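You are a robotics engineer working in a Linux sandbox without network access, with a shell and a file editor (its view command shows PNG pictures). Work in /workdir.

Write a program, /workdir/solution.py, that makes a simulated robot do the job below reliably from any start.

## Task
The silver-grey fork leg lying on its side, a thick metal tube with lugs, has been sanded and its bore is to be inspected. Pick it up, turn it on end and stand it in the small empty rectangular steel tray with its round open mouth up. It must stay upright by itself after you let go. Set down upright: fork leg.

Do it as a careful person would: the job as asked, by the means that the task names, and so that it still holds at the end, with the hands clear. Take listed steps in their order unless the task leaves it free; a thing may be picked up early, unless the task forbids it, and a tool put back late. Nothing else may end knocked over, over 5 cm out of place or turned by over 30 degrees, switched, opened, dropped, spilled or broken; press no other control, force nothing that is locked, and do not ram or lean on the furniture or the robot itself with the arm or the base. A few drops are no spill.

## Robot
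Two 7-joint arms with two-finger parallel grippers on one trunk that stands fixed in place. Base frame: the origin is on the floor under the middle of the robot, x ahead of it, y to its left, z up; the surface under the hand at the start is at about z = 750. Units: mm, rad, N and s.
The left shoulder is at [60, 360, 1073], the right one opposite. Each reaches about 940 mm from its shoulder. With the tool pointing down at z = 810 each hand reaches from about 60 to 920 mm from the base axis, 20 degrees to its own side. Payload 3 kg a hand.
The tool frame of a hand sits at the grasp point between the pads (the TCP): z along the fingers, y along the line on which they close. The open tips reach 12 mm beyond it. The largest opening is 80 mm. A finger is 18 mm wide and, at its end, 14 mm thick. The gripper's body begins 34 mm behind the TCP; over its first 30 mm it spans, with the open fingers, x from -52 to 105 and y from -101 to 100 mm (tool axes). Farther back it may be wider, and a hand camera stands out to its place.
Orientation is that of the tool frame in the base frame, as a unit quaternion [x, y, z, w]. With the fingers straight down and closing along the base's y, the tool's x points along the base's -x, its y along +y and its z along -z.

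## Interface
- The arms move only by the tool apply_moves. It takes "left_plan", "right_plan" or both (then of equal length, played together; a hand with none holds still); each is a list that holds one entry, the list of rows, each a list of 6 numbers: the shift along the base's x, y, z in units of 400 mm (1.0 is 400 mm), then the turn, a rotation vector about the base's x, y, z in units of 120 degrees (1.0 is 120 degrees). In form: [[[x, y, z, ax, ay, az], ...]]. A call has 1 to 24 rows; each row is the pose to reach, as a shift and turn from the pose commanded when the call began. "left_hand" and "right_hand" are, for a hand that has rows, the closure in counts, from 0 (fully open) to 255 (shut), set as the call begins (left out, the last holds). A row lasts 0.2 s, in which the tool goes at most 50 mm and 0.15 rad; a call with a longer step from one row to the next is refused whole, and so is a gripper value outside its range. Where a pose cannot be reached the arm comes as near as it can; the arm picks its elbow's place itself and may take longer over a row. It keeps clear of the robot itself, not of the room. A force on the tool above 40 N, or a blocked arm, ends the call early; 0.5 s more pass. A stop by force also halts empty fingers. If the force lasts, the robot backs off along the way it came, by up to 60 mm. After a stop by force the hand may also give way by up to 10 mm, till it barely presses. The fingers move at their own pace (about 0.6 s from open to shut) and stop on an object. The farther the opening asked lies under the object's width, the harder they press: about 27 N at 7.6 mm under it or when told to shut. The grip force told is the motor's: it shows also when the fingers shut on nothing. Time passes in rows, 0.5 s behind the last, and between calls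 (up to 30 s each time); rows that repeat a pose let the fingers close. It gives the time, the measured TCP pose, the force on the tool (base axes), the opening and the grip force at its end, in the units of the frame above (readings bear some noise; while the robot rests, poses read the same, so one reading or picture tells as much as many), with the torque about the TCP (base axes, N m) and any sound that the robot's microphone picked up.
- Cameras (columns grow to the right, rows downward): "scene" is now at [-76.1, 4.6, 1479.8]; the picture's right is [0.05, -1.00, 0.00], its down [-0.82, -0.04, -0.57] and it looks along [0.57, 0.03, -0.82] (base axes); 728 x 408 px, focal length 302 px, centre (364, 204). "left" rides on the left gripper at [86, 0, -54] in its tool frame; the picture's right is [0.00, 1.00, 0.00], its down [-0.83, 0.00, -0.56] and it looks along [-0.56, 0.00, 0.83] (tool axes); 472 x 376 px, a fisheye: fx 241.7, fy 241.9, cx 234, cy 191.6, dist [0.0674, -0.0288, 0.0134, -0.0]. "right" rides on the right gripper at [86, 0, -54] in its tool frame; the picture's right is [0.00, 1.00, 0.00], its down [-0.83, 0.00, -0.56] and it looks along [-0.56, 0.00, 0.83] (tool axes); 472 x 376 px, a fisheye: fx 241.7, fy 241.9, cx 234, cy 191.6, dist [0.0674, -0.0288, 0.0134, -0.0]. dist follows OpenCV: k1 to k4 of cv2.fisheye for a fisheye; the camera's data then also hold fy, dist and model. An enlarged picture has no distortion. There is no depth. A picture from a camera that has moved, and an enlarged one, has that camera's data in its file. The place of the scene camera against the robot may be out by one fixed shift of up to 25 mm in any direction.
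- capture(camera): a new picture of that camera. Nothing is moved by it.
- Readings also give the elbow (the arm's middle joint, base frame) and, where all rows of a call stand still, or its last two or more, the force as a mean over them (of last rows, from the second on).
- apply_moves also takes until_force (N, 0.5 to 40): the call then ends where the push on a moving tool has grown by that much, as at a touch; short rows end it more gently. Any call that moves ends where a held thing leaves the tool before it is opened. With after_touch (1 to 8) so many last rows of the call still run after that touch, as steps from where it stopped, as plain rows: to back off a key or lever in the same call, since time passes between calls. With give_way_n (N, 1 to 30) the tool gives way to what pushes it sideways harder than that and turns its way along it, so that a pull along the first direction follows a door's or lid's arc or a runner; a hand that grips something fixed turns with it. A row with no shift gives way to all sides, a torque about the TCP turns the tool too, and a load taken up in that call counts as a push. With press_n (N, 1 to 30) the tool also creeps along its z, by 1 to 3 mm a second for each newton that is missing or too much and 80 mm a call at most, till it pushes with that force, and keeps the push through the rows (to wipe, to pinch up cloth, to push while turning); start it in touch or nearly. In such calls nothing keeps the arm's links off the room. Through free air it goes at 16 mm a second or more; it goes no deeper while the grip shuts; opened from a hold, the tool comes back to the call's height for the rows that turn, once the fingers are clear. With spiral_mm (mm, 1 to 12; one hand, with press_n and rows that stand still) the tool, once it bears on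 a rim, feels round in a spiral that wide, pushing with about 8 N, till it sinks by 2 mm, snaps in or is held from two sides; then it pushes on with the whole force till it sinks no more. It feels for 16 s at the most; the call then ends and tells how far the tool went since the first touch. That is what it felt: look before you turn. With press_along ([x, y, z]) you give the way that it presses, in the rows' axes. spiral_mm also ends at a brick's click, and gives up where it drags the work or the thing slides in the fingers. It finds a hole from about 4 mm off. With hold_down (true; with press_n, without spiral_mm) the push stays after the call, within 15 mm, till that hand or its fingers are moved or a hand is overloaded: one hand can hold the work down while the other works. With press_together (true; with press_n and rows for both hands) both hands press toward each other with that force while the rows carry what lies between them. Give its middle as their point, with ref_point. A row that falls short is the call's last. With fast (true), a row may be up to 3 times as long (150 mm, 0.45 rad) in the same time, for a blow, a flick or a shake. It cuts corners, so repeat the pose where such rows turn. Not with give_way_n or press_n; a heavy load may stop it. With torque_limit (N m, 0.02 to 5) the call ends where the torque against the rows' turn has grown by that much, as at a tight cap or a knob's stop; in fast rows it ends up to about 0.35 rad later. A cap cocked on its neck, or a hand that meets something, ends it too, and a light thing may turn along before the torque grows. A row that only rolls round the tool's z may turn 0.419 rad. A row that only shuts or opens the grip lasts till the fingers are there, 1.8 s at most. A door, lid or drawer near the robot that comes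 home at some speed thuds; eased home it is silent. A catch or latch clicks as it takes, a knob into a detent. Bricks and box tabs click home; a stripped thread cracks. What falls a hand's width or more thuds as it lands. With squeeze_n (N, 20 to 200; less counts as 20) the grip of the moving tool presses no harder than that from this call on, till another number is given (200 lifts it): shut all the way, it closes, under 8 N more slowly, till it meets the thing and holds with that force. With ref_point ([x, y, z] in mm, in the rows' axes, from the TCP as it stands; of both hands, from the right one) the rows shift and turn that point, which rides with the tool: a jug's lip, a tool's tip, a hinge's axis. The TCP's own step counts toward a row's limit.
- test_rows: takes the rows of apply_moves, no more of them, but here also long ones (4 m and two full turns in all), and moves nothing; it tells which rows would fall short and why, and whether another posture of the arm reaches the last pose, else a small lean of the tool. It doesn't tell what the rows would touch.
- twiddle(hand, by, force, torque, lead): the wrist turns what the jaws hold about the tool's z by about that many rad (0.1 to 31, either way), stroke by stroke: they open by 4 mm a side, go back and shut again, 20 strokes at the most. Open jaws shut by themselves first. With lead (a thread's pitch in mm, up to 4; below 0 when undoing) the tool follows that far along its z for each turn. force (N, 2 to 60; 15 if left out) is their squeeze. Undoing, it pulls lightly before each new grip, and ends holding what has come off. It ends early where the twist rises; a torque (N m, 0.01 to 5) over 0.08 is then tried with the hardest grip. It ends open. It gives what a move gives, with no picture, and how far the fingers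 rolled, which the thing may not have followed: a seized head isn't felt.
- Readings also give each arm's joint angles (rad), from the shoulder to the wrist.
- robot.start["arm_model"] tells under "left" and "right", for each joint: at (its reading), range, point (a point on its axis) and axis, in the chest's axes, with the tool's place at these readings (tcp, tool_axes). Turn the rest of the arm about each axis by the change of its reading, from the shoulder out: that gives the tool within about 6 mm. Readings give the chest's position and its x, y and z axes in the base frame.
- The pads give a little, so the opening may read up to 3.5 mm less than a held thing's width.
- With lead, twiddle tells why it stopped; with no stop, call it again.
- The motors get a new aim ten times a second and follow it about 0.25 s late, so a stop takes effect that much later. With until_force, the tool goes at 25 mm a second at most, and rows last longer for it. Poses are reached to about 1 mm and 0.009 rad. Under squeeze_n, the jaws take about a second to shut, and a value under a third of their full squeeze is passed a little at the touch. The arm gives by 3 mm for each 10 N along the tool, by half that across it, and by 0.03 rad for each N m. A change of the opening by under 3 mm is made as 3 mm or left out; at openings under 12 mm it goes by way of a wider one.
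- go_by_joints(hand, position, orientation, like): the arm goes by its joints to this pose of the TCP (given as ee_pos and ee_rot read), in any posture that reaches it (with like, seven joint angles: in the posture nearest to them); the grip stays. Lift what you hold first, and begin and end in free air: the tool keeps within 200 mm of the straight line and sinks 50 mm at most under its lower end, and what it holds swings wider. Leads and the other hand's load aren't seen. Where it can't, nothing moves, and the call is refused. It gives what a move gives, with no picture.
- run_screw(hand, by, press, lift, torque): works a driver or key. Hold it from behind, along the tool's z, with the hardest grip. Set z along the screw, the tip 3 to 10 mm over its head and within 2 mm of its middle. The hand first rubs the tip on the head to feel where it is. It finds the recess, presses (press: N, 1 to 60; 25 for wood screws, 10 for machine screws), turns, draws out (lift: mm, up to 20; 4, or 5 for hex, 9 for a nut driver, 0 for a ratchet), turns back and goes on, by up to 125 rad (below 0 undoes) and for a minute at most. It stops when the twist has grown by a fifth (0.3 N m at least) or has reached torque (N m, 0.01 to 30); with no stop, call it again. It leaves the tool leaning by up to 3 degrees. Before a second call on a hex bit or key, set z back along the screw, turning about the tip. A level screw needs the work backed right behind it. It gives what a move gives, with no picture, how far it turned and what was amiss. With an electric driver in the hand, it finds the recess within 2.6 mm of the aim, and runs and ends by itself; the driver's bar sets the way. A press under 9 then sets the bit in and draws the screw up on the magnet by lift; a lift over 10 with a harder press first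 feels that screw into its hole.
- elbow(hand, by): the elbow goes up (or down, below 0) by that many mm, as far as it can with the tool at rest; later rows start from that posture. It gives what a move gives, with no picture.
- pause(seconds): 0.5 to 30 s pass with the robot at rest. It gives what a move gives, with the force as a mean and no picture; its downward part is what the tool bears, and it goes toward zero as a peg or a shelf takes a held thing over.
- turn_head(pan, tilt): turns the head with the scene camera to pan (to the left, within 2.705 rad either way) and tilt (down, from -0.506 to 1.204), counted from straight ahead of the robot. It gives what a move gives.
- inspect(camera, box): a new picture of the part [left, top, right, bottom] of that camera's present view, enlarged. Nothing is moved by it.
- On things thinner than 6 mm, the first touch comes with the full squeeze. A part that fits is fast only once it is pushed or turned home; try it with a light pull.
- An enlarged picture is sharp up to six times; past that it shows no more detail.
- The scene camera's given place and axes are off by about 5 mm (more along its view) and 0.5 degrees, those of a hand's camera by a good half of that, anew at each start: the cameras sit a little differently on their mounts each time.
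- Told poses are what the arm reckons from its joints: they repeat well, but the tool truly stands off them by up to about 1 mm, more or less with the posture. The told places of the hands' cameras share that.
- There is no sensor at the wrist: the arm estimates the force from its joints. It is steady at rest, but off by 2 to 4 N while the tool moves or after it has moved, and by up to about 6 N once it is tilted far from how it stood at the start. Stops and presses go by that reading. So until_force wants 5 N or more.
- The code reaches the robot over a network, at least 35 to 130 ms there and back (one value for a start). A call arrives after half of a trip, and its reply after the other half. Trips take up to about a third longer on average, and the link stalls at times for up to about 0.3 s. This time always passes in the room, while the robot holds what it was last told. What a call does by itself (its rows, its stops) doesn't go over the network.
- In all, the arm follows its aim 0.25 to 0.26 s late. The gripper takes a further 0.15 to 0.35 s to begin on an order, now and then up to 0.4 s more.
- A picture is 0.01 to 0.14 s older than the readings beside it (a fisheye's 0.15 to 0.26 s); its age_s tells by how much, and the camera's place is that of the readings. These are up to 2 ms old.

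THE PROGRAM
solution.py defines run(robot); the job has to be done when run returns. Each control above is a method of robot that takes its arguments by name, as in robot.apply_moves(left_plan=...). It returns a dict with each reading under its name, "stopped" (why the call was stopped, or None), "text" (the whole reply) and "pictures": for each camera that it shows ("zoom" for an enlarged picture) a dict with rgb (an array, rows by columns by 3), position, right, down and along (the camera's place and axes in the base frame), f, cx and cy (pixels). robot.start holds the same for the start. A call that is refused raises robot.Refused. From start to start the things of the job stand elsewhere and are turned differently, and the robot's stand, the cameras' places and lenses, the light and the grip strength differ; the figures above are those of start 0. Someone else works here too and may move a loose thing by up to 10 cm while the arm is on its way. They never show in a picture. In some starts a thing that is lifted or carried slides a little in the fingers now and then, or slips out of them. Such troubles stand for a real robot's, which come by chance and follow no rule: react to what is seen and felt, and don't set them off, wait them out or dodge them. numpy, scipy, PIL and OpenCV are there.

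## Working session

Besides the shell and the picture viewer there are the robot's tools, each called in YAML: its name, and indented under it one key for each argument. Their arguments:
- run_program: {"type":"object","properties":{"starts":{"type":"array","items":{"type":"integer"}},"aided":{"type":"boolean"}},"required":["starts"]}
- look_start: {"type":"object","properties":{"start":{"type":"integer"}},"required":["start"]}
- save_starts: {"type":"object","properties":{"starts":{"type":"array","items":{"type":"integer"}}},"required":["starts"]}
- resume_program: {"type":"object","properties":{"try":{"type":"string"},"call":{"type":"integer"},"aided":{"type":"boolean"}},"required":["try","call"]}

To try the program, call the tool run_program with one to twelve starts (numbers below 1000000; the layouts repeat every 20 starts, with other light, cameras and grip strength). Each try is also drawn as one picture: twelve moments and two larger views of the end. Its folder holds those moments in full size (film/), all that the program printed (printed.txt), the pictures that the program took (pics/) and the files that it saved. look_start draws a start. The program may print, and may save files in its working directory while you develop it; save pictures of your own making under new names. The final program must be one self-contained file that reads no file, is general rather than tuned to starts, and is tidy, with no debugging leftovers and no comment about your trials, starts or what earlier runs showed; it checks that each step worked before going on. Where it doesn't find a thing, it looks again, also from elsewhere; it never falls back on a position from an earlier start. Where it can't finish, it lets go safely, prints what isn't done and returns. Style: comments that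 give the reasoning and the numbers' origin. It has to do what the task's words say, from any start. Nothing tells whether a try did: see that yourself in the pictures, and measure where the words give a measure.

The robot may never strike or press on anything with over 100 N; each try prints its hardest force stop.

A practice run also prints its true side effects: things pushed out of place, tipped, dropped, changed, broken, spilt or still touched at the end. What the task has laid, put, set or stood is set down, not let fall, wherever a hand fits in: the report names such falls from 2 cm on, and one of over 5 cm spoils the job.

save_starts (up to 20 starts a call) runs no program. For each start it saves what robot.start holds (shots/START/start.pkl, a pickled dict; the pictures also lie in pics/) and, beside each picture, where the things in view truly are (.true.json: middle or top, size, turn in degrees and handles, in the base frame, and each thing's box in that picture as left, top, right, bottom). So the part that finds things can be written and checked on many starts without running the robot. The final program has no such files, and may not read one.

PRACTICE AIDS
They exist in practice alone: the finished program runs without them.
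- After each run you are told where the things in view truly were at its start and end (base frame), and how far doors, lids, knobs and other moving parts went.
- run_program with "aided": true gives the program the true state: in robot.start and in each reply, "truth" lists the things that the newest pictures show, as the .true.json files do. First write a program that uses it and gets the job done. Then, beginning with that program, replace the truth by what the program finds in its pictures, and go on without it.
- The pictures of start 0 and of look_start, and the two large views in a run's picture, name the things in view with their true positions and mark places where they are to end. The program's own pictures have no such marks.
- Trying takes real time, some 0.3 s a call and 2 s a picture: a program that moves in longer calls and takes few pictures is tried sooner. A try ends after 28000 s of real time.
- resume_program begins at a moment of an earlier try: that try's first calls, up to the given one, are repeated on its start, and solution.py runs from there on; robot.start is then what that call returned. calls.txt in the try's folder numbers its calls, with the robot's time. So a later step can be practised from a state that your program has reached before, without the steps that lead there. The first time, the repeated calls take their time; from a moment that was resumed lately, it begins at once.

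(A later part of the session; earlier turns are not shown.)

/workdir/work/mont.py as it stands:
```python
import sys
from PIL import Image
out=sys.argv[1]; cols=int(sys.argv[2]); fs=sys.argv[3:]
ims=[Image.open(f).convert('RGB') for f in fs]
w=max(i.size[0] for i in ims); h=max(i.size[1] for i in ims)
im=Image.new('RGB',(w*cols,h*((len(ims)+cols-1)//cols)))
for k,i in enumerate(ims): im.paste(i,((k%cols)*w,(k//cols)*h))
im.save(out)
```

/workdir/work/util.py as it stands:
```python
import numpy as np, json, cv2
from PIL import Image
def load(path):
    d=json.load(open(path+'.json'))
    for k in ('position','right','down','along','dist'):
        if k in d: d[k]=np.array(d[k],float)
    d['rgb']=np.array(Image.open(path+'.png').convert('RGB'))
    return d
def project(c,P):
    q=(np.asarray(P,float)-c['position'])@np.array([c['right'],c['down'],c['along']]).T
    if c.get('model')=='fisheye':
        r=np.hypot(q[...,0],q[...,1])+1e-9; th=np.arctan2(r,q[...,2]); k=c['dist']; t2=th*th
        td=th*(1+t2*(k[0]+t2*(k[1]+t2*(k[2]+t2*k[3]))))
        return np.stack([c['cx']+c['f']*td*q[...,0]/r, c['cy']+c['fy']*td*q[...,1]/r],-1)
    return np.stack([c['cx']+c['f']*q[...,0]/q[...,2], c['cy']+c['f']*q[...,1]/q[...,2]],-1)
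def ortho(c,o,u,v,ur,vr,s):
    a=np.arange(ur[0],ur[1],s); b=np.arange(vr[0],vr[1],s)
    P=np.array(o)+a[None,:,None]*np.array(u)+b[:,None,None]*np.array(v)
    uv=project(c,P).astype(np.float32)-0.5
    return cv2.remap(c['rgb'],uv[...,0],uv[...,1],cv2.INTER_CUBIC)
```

run_program:
  starts: [0]
  aided: true

```text
start 0: the program ran to its end; ended at 51 s after 60 calls; force stops 0; side effects: none; picture: runs/004_start0/film.png
truly, at the start (base frame, mm): fork leg middle [775.0, 146.0, 772.0], turned -103.0 degrees; small steel tray top [490.0, -219.0, 754.0], turned -15.0 degrees; small steel tray middle [490.0, -219.0, 766.0], turned -15.0 degrees; 14 mm socket middle [723.0, 418.0, 769.0], turned -90.0 degrees; red screwdriver middle [677.0, 480.0, 770.0], turned -32.0 degrees; blue pliers middle [773.0, 492.0, 764.0], turned 16.0 degrees; club hammer middle [812.0, 557.0, 789.0], turned -163.0 degrees; blue pliers handle middle [750.0, 507.0, 763.0], turned to 0.0 degrees (shut 0.0, open 30.0); T-handle socket wrench middle [788.0, 477.0, 765.0], turned -149.0 degrees; wrench battery middle [742.0, -410.0, 784.0], turned -133.0 degrees; ratchet handle middle [729.0, 572.0, 804.0], turned -165.0 degrees; tool tray middle [794.0, 523.0, 775.0], turned -143.0 degrees; emery cloth strip middle [864.0, 55.0, 757.0], its own corners [[798.0, 98.0, 757.0], [906.0, -9.0, 756.0], [927.0, 9.0, 757.0], [819.0, 116.0, 757.0]], 100% lying open; 10 mm spanner middle [837.0, 493.0, 756.0], turned -143.0 degrees; round red rag middle [871.0, 44.0, 753.0], its own corners [[777.0, 88.0, 753.0], [829.0, -47.0, 753.0], [961.0, 2.0, 753.0], [915.0, 137.0, 753.0]], 100% lying open; 12 mm spanner middle [819.0, 519.0, 756.0], turned -142.0 degrees
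truly, at the end (base frame, mm): fork leg middle [775.0, 146.0, 772.0], turned -103.0 degrees; small steel tray top [490.0, -219.0, 754.0], turned -15.0 degrees; small steel tray middle [490.0, -219.0, 766.0], turned -15.0 degrees; wrench battery middle [742.0, -410.0, 784.0], turned -133.0 degrees; red screwdriver middle [677.0, 480.0, 770.0], turned -32.0 degrees; 14 mm socket middle [723.0, 418.0, 769.0], turned -90.0 degrees; club hammer middle [812.0, 557.0, 789.0], turned -163.0 degrees
truly, parts that move: blue pliers handle turns from 0 (shut) to 30 (open) degrees: 0 at the start, 0 to 0 on the way, 0 at the end; wrench battery release key turns from 0 (shut) to 12 (open) degrees: -0 at the start, -0 to -0 on the way, -0 at the end; wrench trigger slides from 0 (shut) to 7 (open) mm: -0 at the start, -0 to -0 on the way, -0 at the end
.037, 0.094, 0.578, 0.009, 1.822, 0.3] None
mv t 12.3 [760.7, 95.6, 883.5] F [-0.6, -0.9, 0.4] M [0.06, -0.01, 0.05] gap 79.9 0.0 q [0.154, 0.869, 0.3, 1.272, -0.269, 1.04, -1.077] None
mv t 14.0 [795.4, 241.7, 884.3] F [0.8, -1.8, 0.3] M [0.17, 0.01, 0.16] gap 79.9 0.0 q [-0.038, 0.848, 0.281, 1.302, -0.244, 1.026, -1.29] None
mv t 17.1 [835.5, 194.3, 917.0] F [-0.2, -0.3, -0.3] M [0.05, -0.08, 0.0] gap 79.9 0.0 q [-0.009, 1.091, 0.476, 0.822, -0.429, 1.306, -2.621] None
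mv t 18.8 [811.2, 87.1, 917.1] F [-0.8, 0.2, -1.0] M [-0.09, -0.01, 0.03] gap 79.9 0.0 q [0.157, 1.136, 0.468, 0.733, -0.438, 1.335, -2.499] None
mv t 22.7 [749.3, 195.9, 933.9] F [0.5, -0.7, 0.2] M [0.07, 0.14, 0.06] gap 79.9 0.0 q [0.045, 0.648, 0.237, 1.506, -0.166, 1.012, -0.721] None
mv t 26.2 [727.4, 115.3, 934.0] F [-0.6, 0.1, -1.2] M [0.02, 0.05, 0.04] gap 79.9 0.0 q [0.363, 0.642, -0.014, 1.492, 0.005, 1.012, 0.873] None
mv t 28.5 [755.0, 33.4, 899.7] F [-0.4, 0.3, 0.3] M [0.0, 0.09, -0.03] gap 79.9 0.1 q [0.529, 0.911, -0.143, 1.122, 0.122, 1.119, 1.782] None
mv t 30.3 [786.4, 168.8, 901.4] F [-0.1, -0.8, -0.5] M [0.03, 0.0, 0.03] gap 79.9 0.0 q [0.368, 0.833, -0.162, 1.262, 0.147, 1.056, 1.585] None
mv t 31.9 [808.5, 265.5, 900.1] F [0.3, -0.6, -0.4] M [0.2, -0.04, 0.03] gap 79.9 0.0 q [0.25, 0.852, -0.183, 1.234, 0.152, 1.068, 1.452] None
mv t 35.2 [499.9, 400.9, 1149.8] F [0.5, -0.2, -1.8] M [0.07, 0.06, -0.01] gap 79.9 0.1 q [0.133, -0.377, -0.199, 2.255, -0.072, 1.255, -0.033] None
{'name': 'fork leg', 'centre': [775.0, 146.0, 772.0], 'size': [49.0, 88.0, 324.0], 'yaw': -103.0, 'tilt': 89, 'foot_top_z': [745.0, 799.0]}
{'name': 'fork leg', 'centre': [775.0, 146.0, 772.0], 'size': [49.0, 88.0, 324.0], 'yaw': -103.0, 'tilt': 89, 'foot_top_z': [745.0, 799.0]}
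mv t 37.2 [351.8, -219.3, 1037.9] F [0.5, -1.5, 0.6] M [0.42, -0.07, -0.04] gap 79.9 0.0 q [0.293, -0.695, 0.157, 2.793, 0.115, 1.04, 0.356] None
mv t 39.3 [510.0, -219.5, 1069.7] F [0.7, -1.4, 0.1] M [0.32, -0.12, -0.18] gap 79.9 0.1 q [0.209, 0.094, 0.04, 1.913, 0.12, 1.644, 0.225] None
mv t 42.6 [465.8, -354.7, 1038.2] F [0.5, -0.6, 0.2] M [0.28, -0.12, -0.1] gap 79.9 0.1 q [0.194, -0.398, -0.178, 2.567, -0.077, 0.969, -1.323] None
mv t 47.9 [466.2, -82.9, 1038.3] F [0.6, -1.0, 1.8] M [0.36, -0.04, -0.23] gap 79.9 0.0 q [0.035, -0.15, 0.548, 2.306, 0.101, 0.967, 1.922] None
mv t 51.1 [580.6, -163.3, 1037.2] F [0.1, -1.0, -0.1] M [0.24, 0.04, -0.02] gap 79.9 0.0 q [-1.611, -1.618, 1.169, 1.969, 1.459, 1.96, 2.072] None
```

```bash
cd /workdir/runs/004_start0/pics; ls *zoom.png | tr '\n' ' '; python3 /workdir/work/mont.py /workdir/work/a.png 4 $(ls *zoom.png | head -13 | sed 4d)
```

```text
004_zoom.png 008_zoom.png 011_zoom.png 014_zoom.png 018_zoom.png 021_zoom.png 024_zoom.png 028_zoom.png 031_zoom.png 035_zoom.png 038_zoom.png 041_zoom.png 045_zoom.png 048_zoom.png 050_zoom.png 053_zoom.png 056_zoom.png 060_zoom.png 064_zoom.png 067_zoom.png 
```

View /workdir/work/a.png

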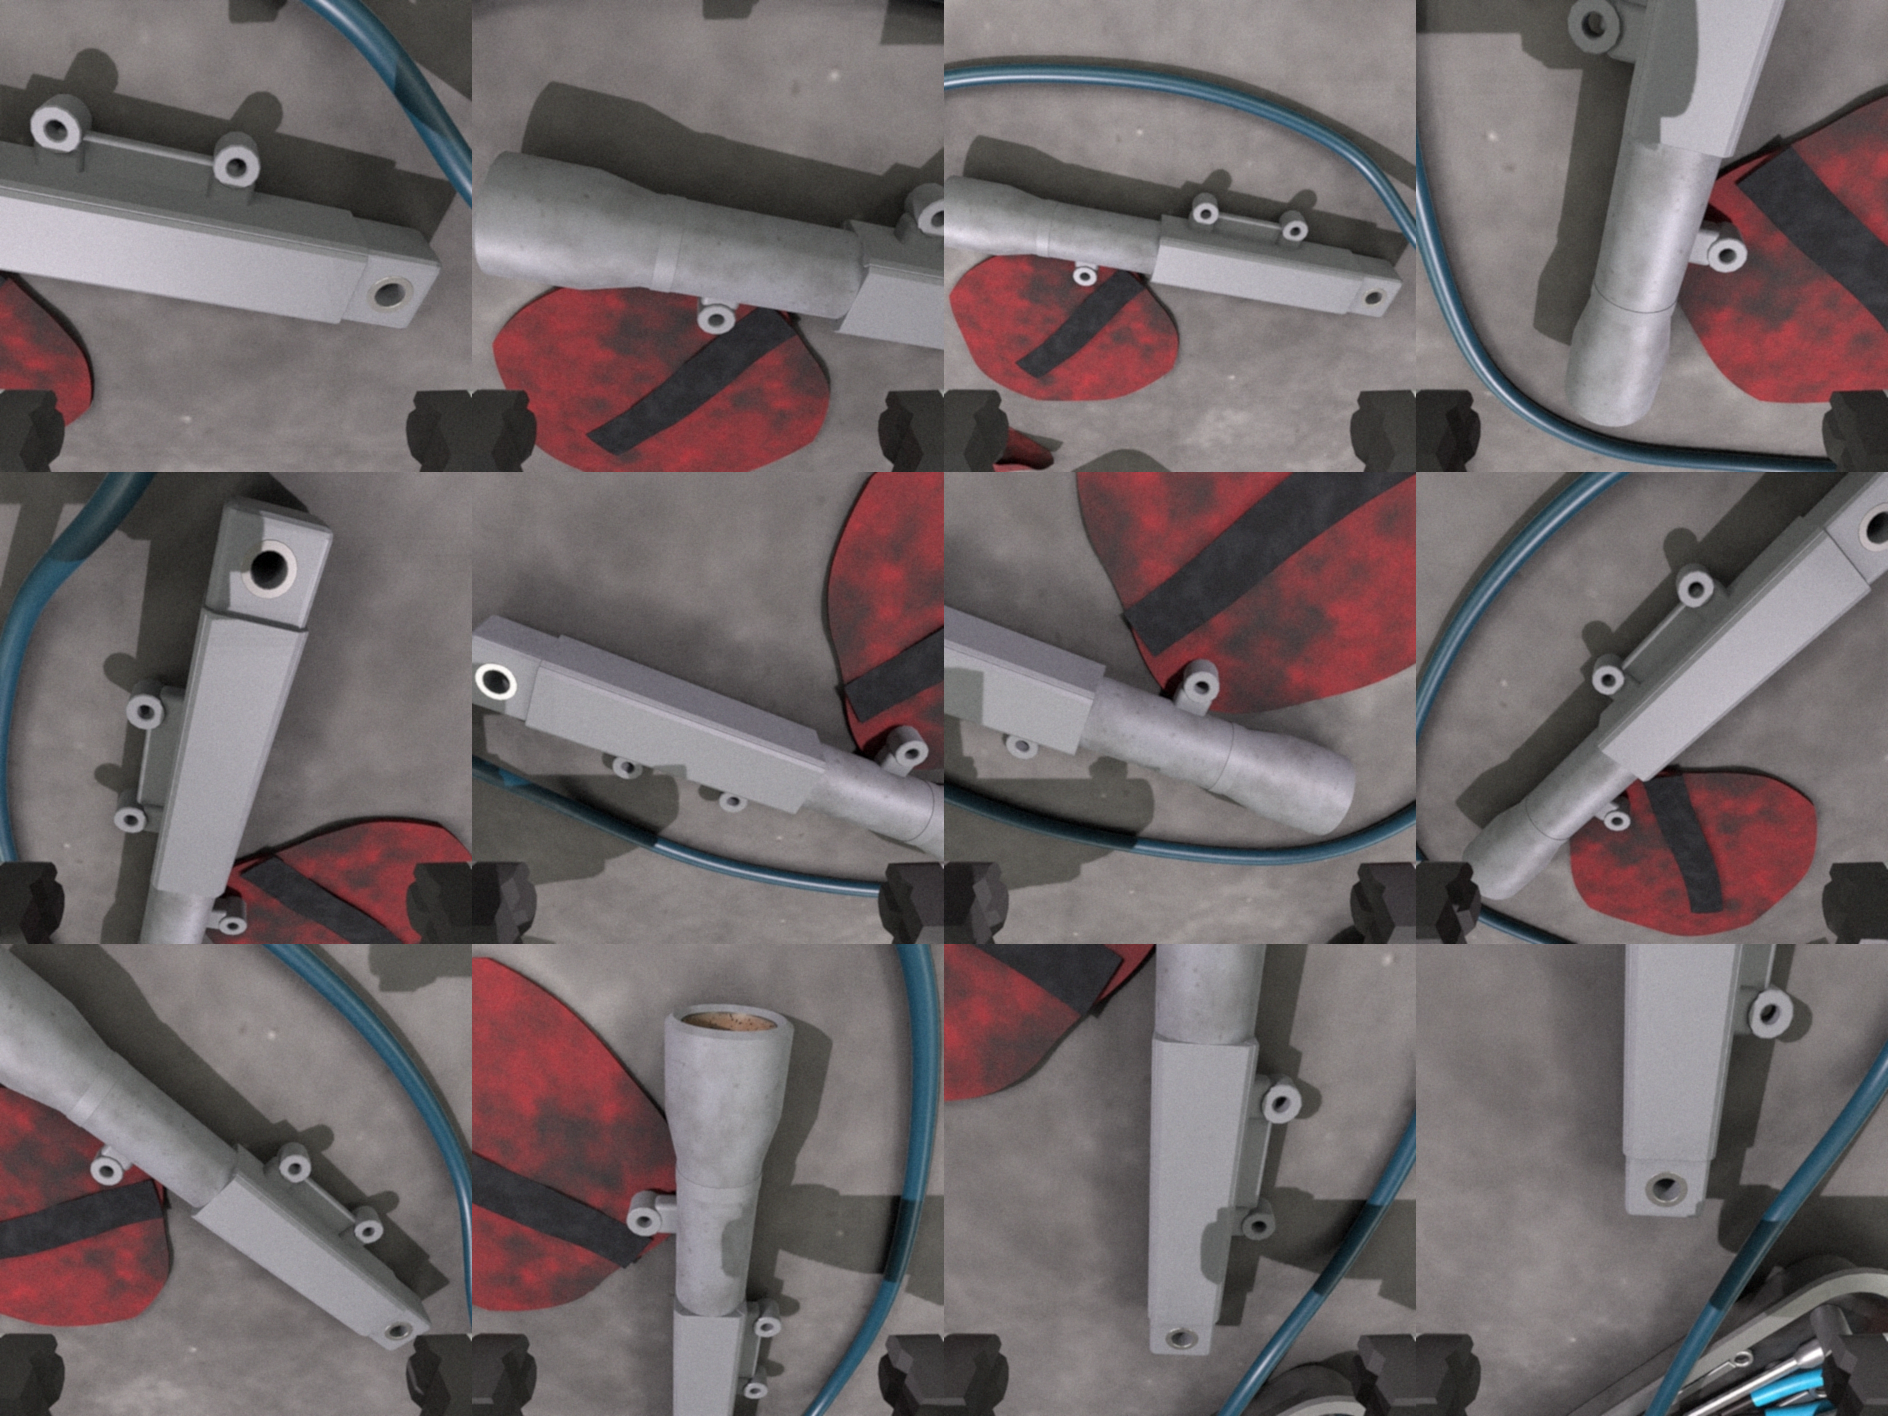

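```bash
cd /workdir; cat > work/ba.py <<'EOF'
import sys; sys.path.insert(0,'work')
from util import *
from scipy.optimize import least_squares
from scipy.spatial.transform import Rotation as Rot
obs={'004':{0:(389,294),1:(236,165),2:(56,128)},'008':{3:(244,319),2:(459,216)},'011':{0:(430,297),1:(351,230),2:(261,213),3:(141,276)},
'018':{2:(178,24),3:(311,255)},'021':{0:(269,97),1:(145,239),2:(129,348),3:(232,453)},'024':{0:(24,209),1:(155,296),2:(261,329),3:(440,280)},
'028':{2:(78,274),3:(258,215)},'031':{0:(463,57),1:(279,117),2:(191,208),3:(202,349)},'035':{0:(399,387),1:(368,288),2:(295,224),3:(106,226)},
'038':{3:(172,277),2:(295,383),1:(284,446)},'041':{0:(237,393),1:(314,281),2:(338,159)},'045':{0:(250,244),1:(355,69)}}
C={k:load(f'runs/004_start0/pics/{k}_zoom') for k in obs}
a=np.radians(-103); u=np.array([np.cos(a),np.sin(a),0]); v=np.array([np.sin(a),-np.cos(a),0])
o=np.array([775,146,772.])-162*u
def res(x,mode):
    r=[]
    for k,ob in obs.items():
        c=C[k]; A=np.array([c['right'],c['down'],c['along']])
        for i,uv in ob.items():
            P=o+x[7+3*i]*u+x[8+3*i]*v+x[9+3*i]*np.array([0,0,1])
            q=Rot.from_rotvec(x[3:6]).apply(A@(P-c['position'])-x[:3])
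            r+=list(np.array([c['cx'],c['cy']])+c['f']*(1+x[6])*q[:2]/q[2]-uv-0.5)
    return np.r_[r,x[:3]/5,x[3:6]/0.01,x[6]/mode]
for mode in (1e-5,0.05):
    s=least_squares(res,np.r_[np.zeros(7),15,0,20,85,36,10,145,36,10,213,-27,10],args=(mode,),x_scale='jac')
    print(np.round(s.x[:3],2),np.round(np.degrees(s.x[3:6]),2),s.x[6]);print(np.round(s.x[7:].reshape(-1,3),1),np.std(s.fun))
EOF
python3 work/ba.py; cd runs/004_start0/pics;  python3 /workdir/work/mont.py /workdir/work/a.png 3 053_zoom.png 056_zoom.png 060_zoom.png 064_zoom.png 067_zoom.png 050_zoom.png
```

```text
[0.15 1.76 1.21] [-0.39  0.05 -0.03] 3.9208088313436526e-08
[[ 1.690e+01  1.700e+00  1.030e+01]
 [ 8.930e+01  3.680e+01 -2.000e+00]
 [ 1.545e+02  3.640e+01 -1.400e+00]
 [ 2.289e+02 -3.440e+01  2.000e-01]] 1.1486830983779275
[-0.03  0.65  0.24] [-0.35  0.   -0.01] 0.012738106330756128
[[ 16.9   1.6   8.3]
 [ 89.4  36.8  -3.9]
 [154.5  36.4  -3.2]
 [228.7 -34.4  -1.6]] 1.1215604651865814
```

View /workdir/work/a.png

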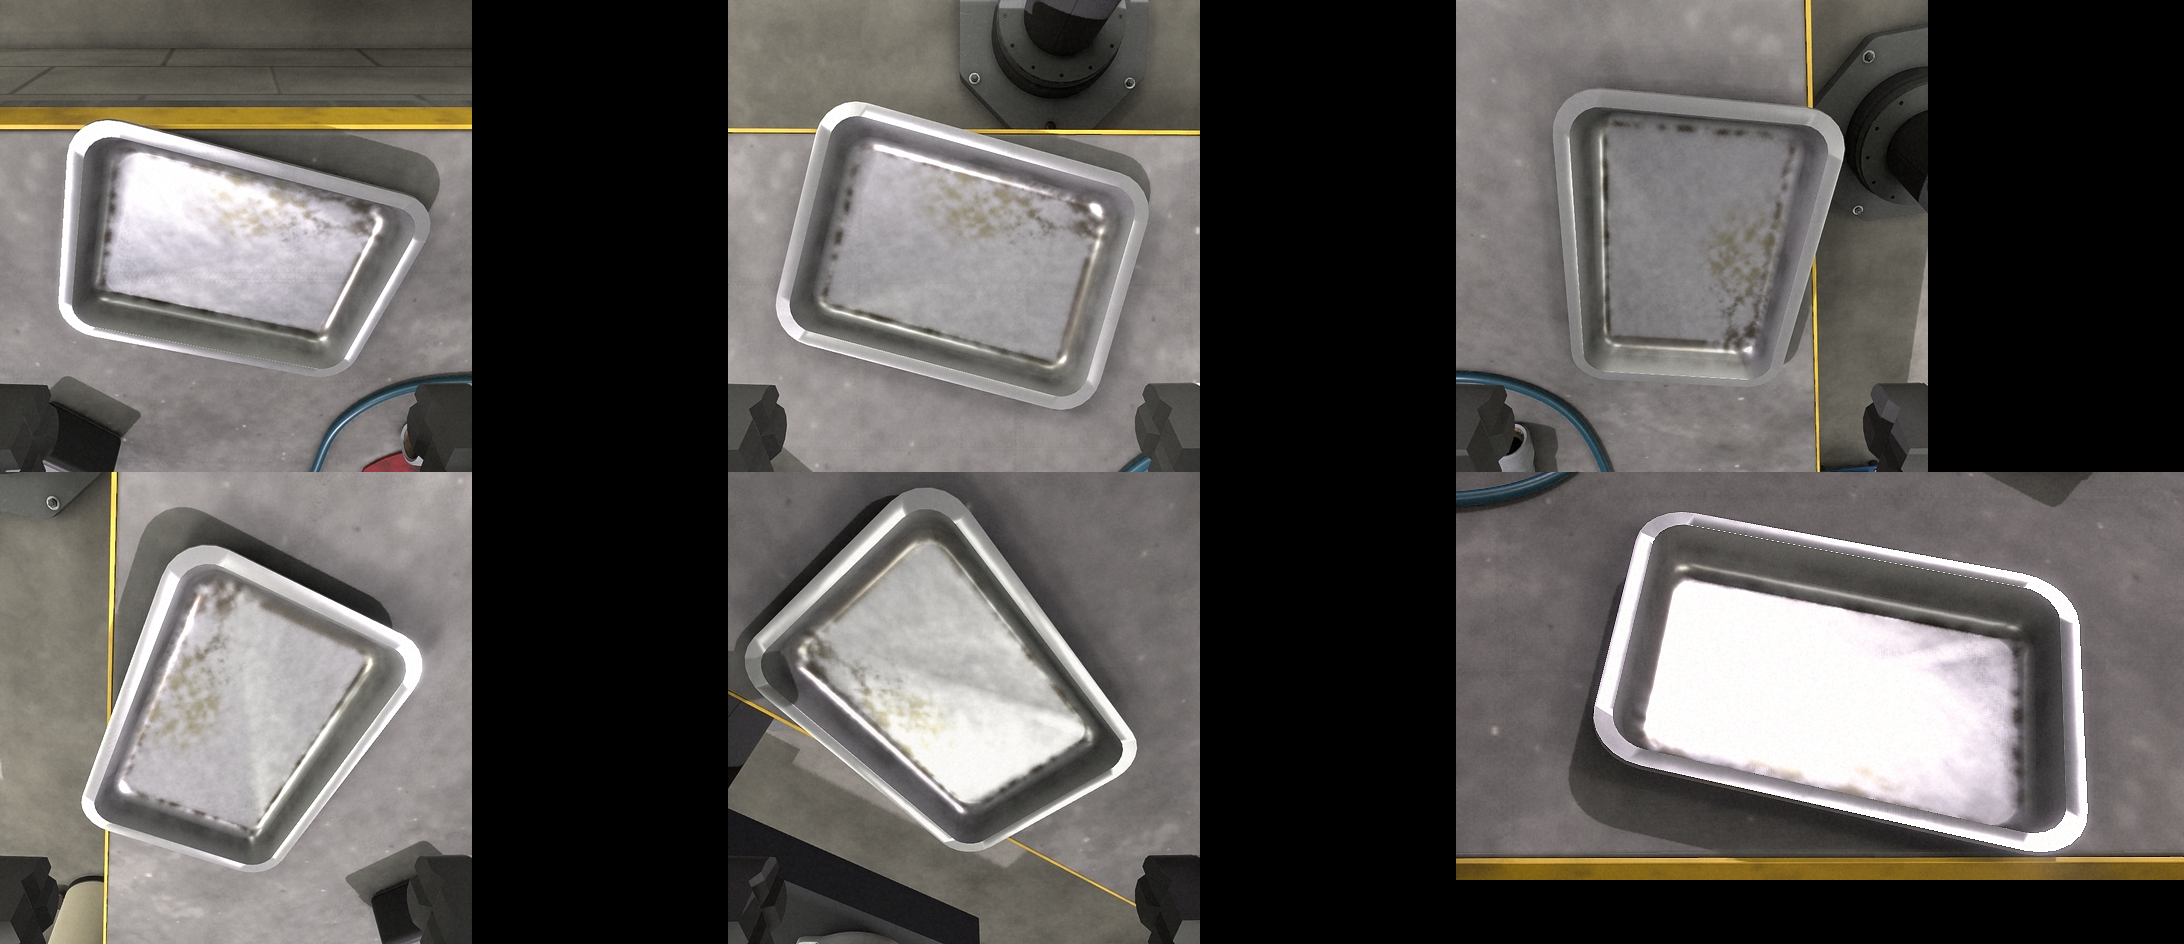

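```bash
cd /workdir; cat > work/vis0.py <<'EOF'
import numpy as np, cv2
from scipy.spatial import ConvexHull
from scipy.spatial.transform import Rotation as Rot
from scipy.optimize import least_squares, minimize
from util import *
def prism(x0,x1,hy,hz,c,y0=0,z0=0):
    return np.array([(x,y0+sy*a,z0+sz*b) for x in (x0,x1) for sy in(-1,1) for sz in(-1,1) for a,b in ((hy,hz-c),(hy-c,hz))])
A=np.arange(32)*np.pi/16
def cone(x0,r0,x1,r1):
    return np.array([(x,r*np.cos(a),r*np.sin(a)) for x,r in((x0,r0),(x1,r1)) for a in A])
def boss(x,y,r,z0,z1):
    return np.array([(x+r*np.cos(a),y+r*np.sin(a),z) for z in(z0,z1) for a in A[::2]])
P0=dict(fx=31,fy=17.5,fz=17.5,fc=2,sx=184,sy=20.5,sz=20.5,sc=3,r=19.5,t1=262,t2=288,R=24.5,L=324,f0=0,
  l1=89.3,l2=154.5,ly=35.5,lr=8,lz0=-14,lz1=0,l3=229,l3y=-35.5,l3r=8,l3z0=-14,l3z1=0,ax=16.5,ar=6,hr=3.4,ay=0,fy0=0,fz0=0)
def parts(p):
    return [prism(p['f0'],p['fx']+1,p['fy'],p['fz'],p['fc'],p['fy0'],p['fz0']),prism(p['fx'],p['sx'],p['sy'],p['sz'],p['sc']),
      cone(p['sx']-1,p['r'],p['t1']+1,p['r']),cone(p['t1'],p['r'],p['t2'],p['R']),cone(p['t2']-.01,p['R'],p['L'],p['R']),
      boss(p['l1'],p['ly'],p['lr'],p['lz0'],p['lz1']),boss(p['l2'],p['ly'],p['lr'],p['lz0'],p['lz1']),boss(p['l3'],p['l3y'],p['l3r'],p['l3z0'],p['l3z1']),
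      boss(p['ax'],p['ay'],p['ar'],-p['fz']-.2+p['fz0'],p['fz']+.2+p['fz0']),
      boss(p['l1'],p['ly'],p['hr'],p['lz0']-.2,p['lz1']+.2),boss(p['l2'],p['ly'],p['hr'],p['lz0']-.2,p['lz1']+.2),boss(p['l3'],p['l3y'],p['hr'],p['l3z0']-.2,p['l3z1']+.2)]
class Solid:
    def __init__(s,parts,step=2.5):
        s.planes=[]; E=[]; off=0
        for V in parts:
            h=ConvexHull(V); s.planes.append(np.unique(np.round(h.equations,5),axis=0))
            for i,tri in enumerate(h.simplices):
                for k in range(3):
                    j=h.neighbors[i,k]
                    n1,n2=h.equations[i,:3],h.equations[j,:3]
                    if j>i and n1@n2<0.9999:
                        a,b=np.delete(tri,k); L=np.linalg.norm(V[a]-V[b]); n=max(1,int(round(L/step)))
                        for t in (np.arange(n)+.5)/n: E.append((a+off,b+off,t,L/n,*n1,*n2))
            off+=len(V)
        E=np.array(E); s.a=E[:,0].astype(int); s.b=E[:,1].astype(int); s.t=E[:,2:3]; s.len=E[:,3]; s.n1=E[:,4:7]; s.n2=E[:,7:10]
        s.V=np.vstack(parts); s.P,s.T=s.pts(s.V); s.crease=(s.n1*s.n2).sum(1)<0.8
    def pts(s,V):
        return V[s.a]*(1-s.t)+V[s.b]*s.t, (V[s.b]-V[s.a])/np.linalg.norm(V[s.b]-V[s.a],axis=1,keepdims=True)
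    def visible(s,eye):
        d=eye-s.P; f1=(d*s.n1).sum(1)>0; f2=(d*s.n2).sum(1)>0
        idx=np.flatnonzero((f1^f2)|(f1&f2&s.crease))
        P=s.P[idx]+0.05*(s.n1[idx]+s.n2[idx]); d=eye-P; ok=np.ones(len(idx),bool)
        for pl in s.planes:
            h=P@pl[:,:3].T+pl[:,3]; k=d@pl[:,:3].T; t=-h/np.where(np.abs(k)<1e-9,1e-9,k)
            t0=np.where(k<0,t,0).max(1).clip(0); t1=np.where(k>=0,t,1).min(1)
            ok&=t0>=t1
        return idx[ok]
EOF
cat > work/shape.py <<'EOF'
import sys; sys.path.insert(0,'work')
from vis0 import *
names='004 008 011 014 018 021 024 028 031 035 038 041 045'.split()
C=[load(f'runs/004_start0/pics/{k}_zoom') for k in names]+[load('runs/004_start0/pics/048_zoom')]
for c in C:
    g=cv2.GaussianBlur(c['rgb'].astype(np.float32),(0,0),1.0); c['gx']=cv2.Sobel(g,-1,1,0)/8; c['gy']=cv2.Sobel(g,-1,0,1)/8
keys=list(P0); 
a=np.radians(-103); u=np.array([np.cos(a),np.sin(a),0]); v=np.array([-np.sin(a),np.cos(a),0])
# local y = -v so that the two lugs are at +y
R0=np.array([u,v,[0,0,1]]).T
for k in ('ly','l3y'): P0[k]*=-1
o=np.array([775,146,765.])-162*u-1*v
x=np.r_[[P0[k] for k in keys],np.zeros(3),0,-0.02,0,0.15,1.76,1.2,np.radians([-.39,.05,-.03]),np.zeros(6)].astype(float); n=len(keys)
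x[n+12:n+15]=[0,0,0]
x0=x.copy()
def cam(c,x,P):
    m=x[n+6:n+12] if c is not C[-1] else x[n+12:n+18]
    W=o+x[n:n+3]+Rot.from_rotvec(x[n+3:n+6]).apply(P)@R0.T
    Ax=np.array([c['right'],c['down'],c['along']])
    q=Rot.from_rotvec(m[3:]).apply((W-c['position'])@Ax.T-m[:3])
    return np.array([c['cx'],c['cy']])+c['f']*q[:,:2]/q[:,2:]-.5
def eye(c,x): return Rot.from_rotvec(x[n+3:n+6]).inv().apply(R0.T@(c['position']-o-x[n:n+3]))
USE=C[:-1]
for it,sig in enumerate([6,5,4,3,3,2,2,2,1.5,1.5,1.5,1.5]):
    S=Solid(parts(dict(zip(keys,x)))); D=[]
    for c in USE:
        i=S.visible(eye(c,x)); uv=cam(c,x,S.P[i]); t=cam(c,x,S.P[i]+S.T[i])-uv; l=np.linalg.norm(t,axis=1); t/=l[:,None]; nn=np.c_[-t[:,1],t[:,0]]
        ok=(uv>8).all(1)&(uv<np.array(c['rgb'].shape[1::-1])-8).all(1); i,uv,nn,l=i[ok],uv[ok],nn[ok],l[ok]
        d=np.arange(-2.5*sig,2.5*sig+.01,.25); q=(uv[:,None]+d[None,:,None]*nn[:,None]).astype(np.float32)
        gx=cv2.remap(c['gx'],q[...,0],q[...,1],cv2.INTER_CUBIC); gy=cv2.remap(c['gy'],q[...,0],q[...,1],cv2.INTER_CUBIC)
        g=np.sqrt(((gx*nn[:,None,:1]+gy*nn[:,None,1:])**2).mean(-1))
        pk=np.zeros_like(g); pk[:,1:-1]=(g[:,1:-1]>g[:,2:])&(g[:,1:-1]>=g[:,:-2])
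        sc=pk*(g**2/(g**2+9))*np.exp(-d**2/2/sig**2); j=sc.argmax(1); w=(g**2/(g**2+9))[np.arange(len(j)),j]*(sc.max(1)>0)
        D.append((i,uv+d[j,None]*nn,nn,np.sqrt(w*S.len[i]/2.5)))
    def res(x):
        P,_=S.pts(np.vstack(parts(dict(zip(keys,x)))))
        r=[((cam(c,x,P[i])-t)*nn).sum(1)*w for c,(i,t,nn,w) in zip(USE,D)]
        pri=np.r_[np.full(n,3. if it>1 else .03),[10]*3,[.1]*3,[3]*3,[.006]*3,[20]*3,[.01]*3]; pri[keys.index('f0')]=1e-3
        return np.r_[np.concatenate(r),(x-x0)/pri]
    s=least_squares(res,x,loss='soft_l1',f_scale=sig/3,x_scale='jac',max_nfev=5); x=s.x
    print(it,np.median(np.abs(s.fun)))
print({k:round(float(a),1) for k,a in zip(keys,x)}); print(o+x[n:n+3],np.degrees(x[n+3:n+6]),x[n+6:n+9],np.degrees(x[n+9:n+12]))
ims=[]
for c in [C[i] for i in (0,1,5,7,10,11)]:
    im=cv2.resize(c['rgb'],None,fx=1.4,fy=1.4); i=S.visible(eye(c,x))
    for p in cam(c,x,S.P[i]): cv2.circle(im,tuple(np.round((p+.5)*1.4-.5).astype(int).tolist()),1,(0,255,0),-1)
    ims.append(im)
Image.fromarray(np.vstack([np.hstack(ims[:3]),np.hstack(ims[3:])])).save('work/a.png')
EOF
time python3 work/shape.py
```

```text
0 0.9810157829489132
1 0.6616608489195386
2 0.5571580763744578
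3 0.48181347178937983
4 0.4731714014769944
5 0.4379835519203373
6 0.4606905825842148
7 0.4695748981330407
8 0.4401006296057829
9 0.4413267632279433
10 0.4352996630547836
11 0.43892705221751027
{'fx': 32.3, 'fy': 17.5, 'fz': 14.0, 'fc': 0.1, 'sx': 181.3, 'sy': 18.9, 'sz': 16.1, 'sc': 0.0, 'r': 19.4, 't1': 260.6, 't2': 289.8, 'R': 24.4, 'L': 323.0, 'f0': 0.0, 'l1': 88.1, 'l2': 153.0, 'ly': -35.2, 'lr': 8.4, 'lz0': -14.4, 'lz1': 0.7, 'l3': 228.0, 'l3y': 35.2, 'l3r': 8.7, 'l3z0': -12.0, 'l3z1': 3.4, 'ax': 15.5, 'ar': 6.0, 'hr': 3.7, 'ay': -0.5, 'fy0': 0.0, 'fz0': 0.2}
[809.53582224 303.28612454 768.95617008] [-2.47148381 -1.12809979  0.19966399] [ 0.18007021  1.1898542  -0.41656212] [0.10111748 0.05846803 0.02815786]
real	0m9.431s
user	0m13.740s
sys	0m0.275s
```

View /workdir/work/a.png

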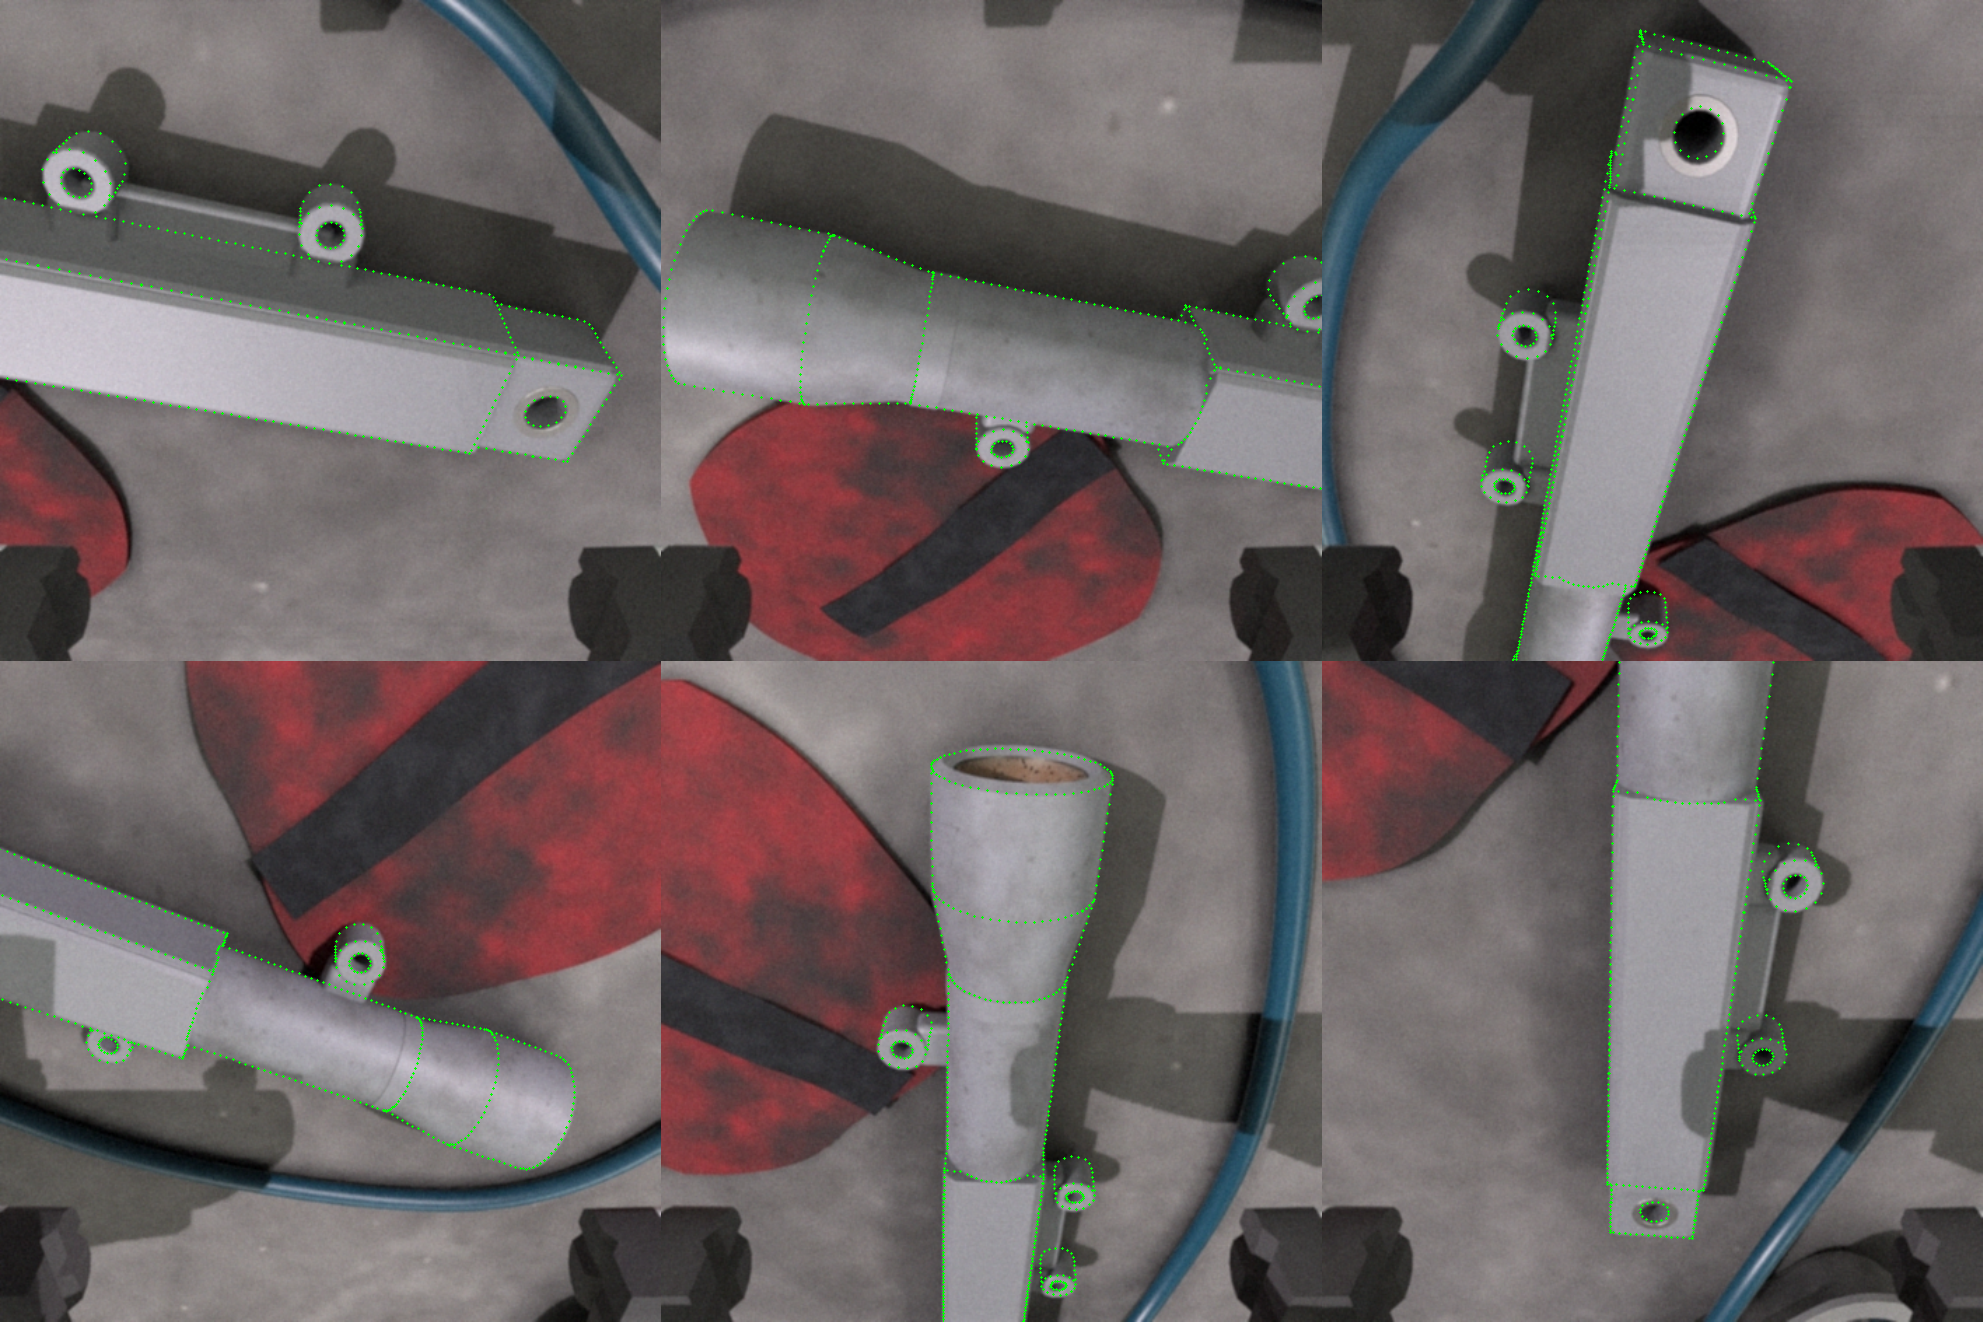

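```bash
cd /workdir; python3 - <<'EOF'
import re
s=open('work/vis0.py').read()
a=s.index('P0=dict'); b=s.index('class Solid')
s=s[:a]+'''P0=dict(fx=32,fy=18,fz=18,fc=2,sx=181.5,sy=20,sz=20,sc=3,r=19,t1=261,t2=289,R=24.5,L=324,f0=0,
  l1=88.1,l2=153,ly=35.2,lr=8.4,lz=7.5,l3=228,l3y=-35.2,l3z=7.5,ax=15.5,ar=6,hr=3.7,br=19)
def parts(p):
    k=(p['R']-p['r'])/(p['t2']-p['t1'])
    return [prism(p['f0'],p['fx']+1,p['fy'],p['fz'],p['fc']),prism(p['fx'],p['sx'],p['sy'],p['sz'],p['sc']),
      cone(p['sx']-1,p['r'],p['t1']+3,p['r']),np.vstack([cone(p['t1']-3,p['r']-3*k,p['t2'],p['R']),cone(0,0,p['L'],p['R'])[32:]]),
      boss(p['l1'],p['ly'],p['lr'],-p['lz'],p['lz']),boss(p['l2'],p['ly'],p['lr'],-p['lz'],p['lz']),boss(p['l3'],p['l3y'],p['lr'],-p['l3z'],p['l3z']),
      boss(p['ax'],0,p['ar'],-p['fz']-.2,p['fz']+.2),cone(p['L']-5,p['br'],p['L']+.2,p['br']),
      boss(p['l1'],p['ly'],p['hr'],-p['lz']-.2,p['lz']+.2),boss(p['l2'],p['ly'],p['hr'],-p['lz']-.2,p['lz']+.2),boss(p['l3'],p['l3y'],p['hr'],-p['l3z']-.2,p['l3z']+.2)]
'''+s[b:]
open('work/vis0.py','w').write(s)
s=open('work/shape.py').read()
s=s.replace("o=np.array([775,146,765.])","o=np.array([775,146,float(sys.argv[1])])").replace("3. if it>1 else .03","1. if it>3 else .01").replace("pri[keys.index('f0')]=1e-3","pri[keys.index('f0')]=1e-3; pri[keys.index('fc')]=pri[keys.index('sc')]=.03")
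s=s.replace("for i in (0,1,5,7,10,11)","for i in (0,1,5,7)").replace("np.vstack([np.hstack(ims[:3]),np.hstack(ims[3:])])","np.vstack([np.hstack(ims[:2]),np.hstack(ims[2:])])").replace("    print(it,np.median(np.abs(s.fun)))","print(np.median(np.abs(s.fun)))")
open('work/shape.py','w').write(s)
EOF
for z in 768 760 763; do python3 work/shape.py $z; done
```

```text
0.43352716877373165
{'fx': 33.5, 'fy': 17.5, 'fz': 13.9, 'fc': 0.1, 'sx': 180.8, 'sy': 19.0, 'sz': 18.8, 'sc': 2.8, 'r': 19.3, 't1': 264.6, 't2': 288.0, 'R': 24.4, 'L': 322.9, 'f0': 0.0, 'l1': 88.0, 'l2': 153.0, 'ly': -35.2, 'lr': 8.5, 'lz': 0.3, 'l3': 227.9, 'l3y': 35.1, 'l3z': 3.5, 'ax': 15.5, 'ar': 6.1, 'hr': 3.7, 'br': 16.7}
[809.49204867 303.26307691 769.26184526] [-2.60141684 -1.07454947  0.21121549] [ 0.28484785  1.3406524  -0.34591825] [0.06757798 0.08066058 0.04448772]
0.40437515985460804
{'fx': 32.2, 'fy': 17.5, 'fz': 14.0, 'fc': 0.1, 'sx': 181.3, 'sy': 18.9, 'sz': 16.0, 'sc': 0.0, 'r': 19.3, 't1': 264.6, 't2': 287.9, 'R': 24.4, 'L': 322.9, 'f0': 0.0, 'l1': 88.0, 'l2': 152.9, 'ly': -35.2, 'lr': 8.5, 'lz': 0.3, 'l3': 227.9, 'l3y': 35.1, 'l3z': 3.5, 'ax': 15.4, 'ar': 6.1, 'hr': 3.7, 'br': 16.7}
[809.47584899 303.22525149 769.21375842] [-2.63112834 -1.07952344  0.20815956] [ 0.2067954   1.19730706 -0.29257288] [0.09766256 0.06664954 0.0314441 ]
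0.4981411731086676
{'fx': 31.3, 'fy': 18.2, 'fz': 14.0, 'fc': 1.3, 'sx': 180.2, 'sy': 19.5, 'sz': 15.6, 'sc': 0.7, 'r': 19.3, 't1': 263.5, 't2': 287.0, 'R': 24.4, 'L': 322.0, 'f0': 0.0, 'l1': 87.0, 'l2': 152.0, 'ly': -35.1, 'lr': 8.4, 'lz': 0.6, 'l3': 227.0, 'l3y': 35.3, 'l3z': 2.7, 'ax': 14.9, 'ar': 6.1, 'hr': 3.7, 'br': 16.6}
[809.14956722 302.34419277 769.09989577] [-1.59623127 -0.9819037   0.26193473] [0.55104173 0.9957703  0.09979514] [0.0710422  0.1460356  0.07720187]
```

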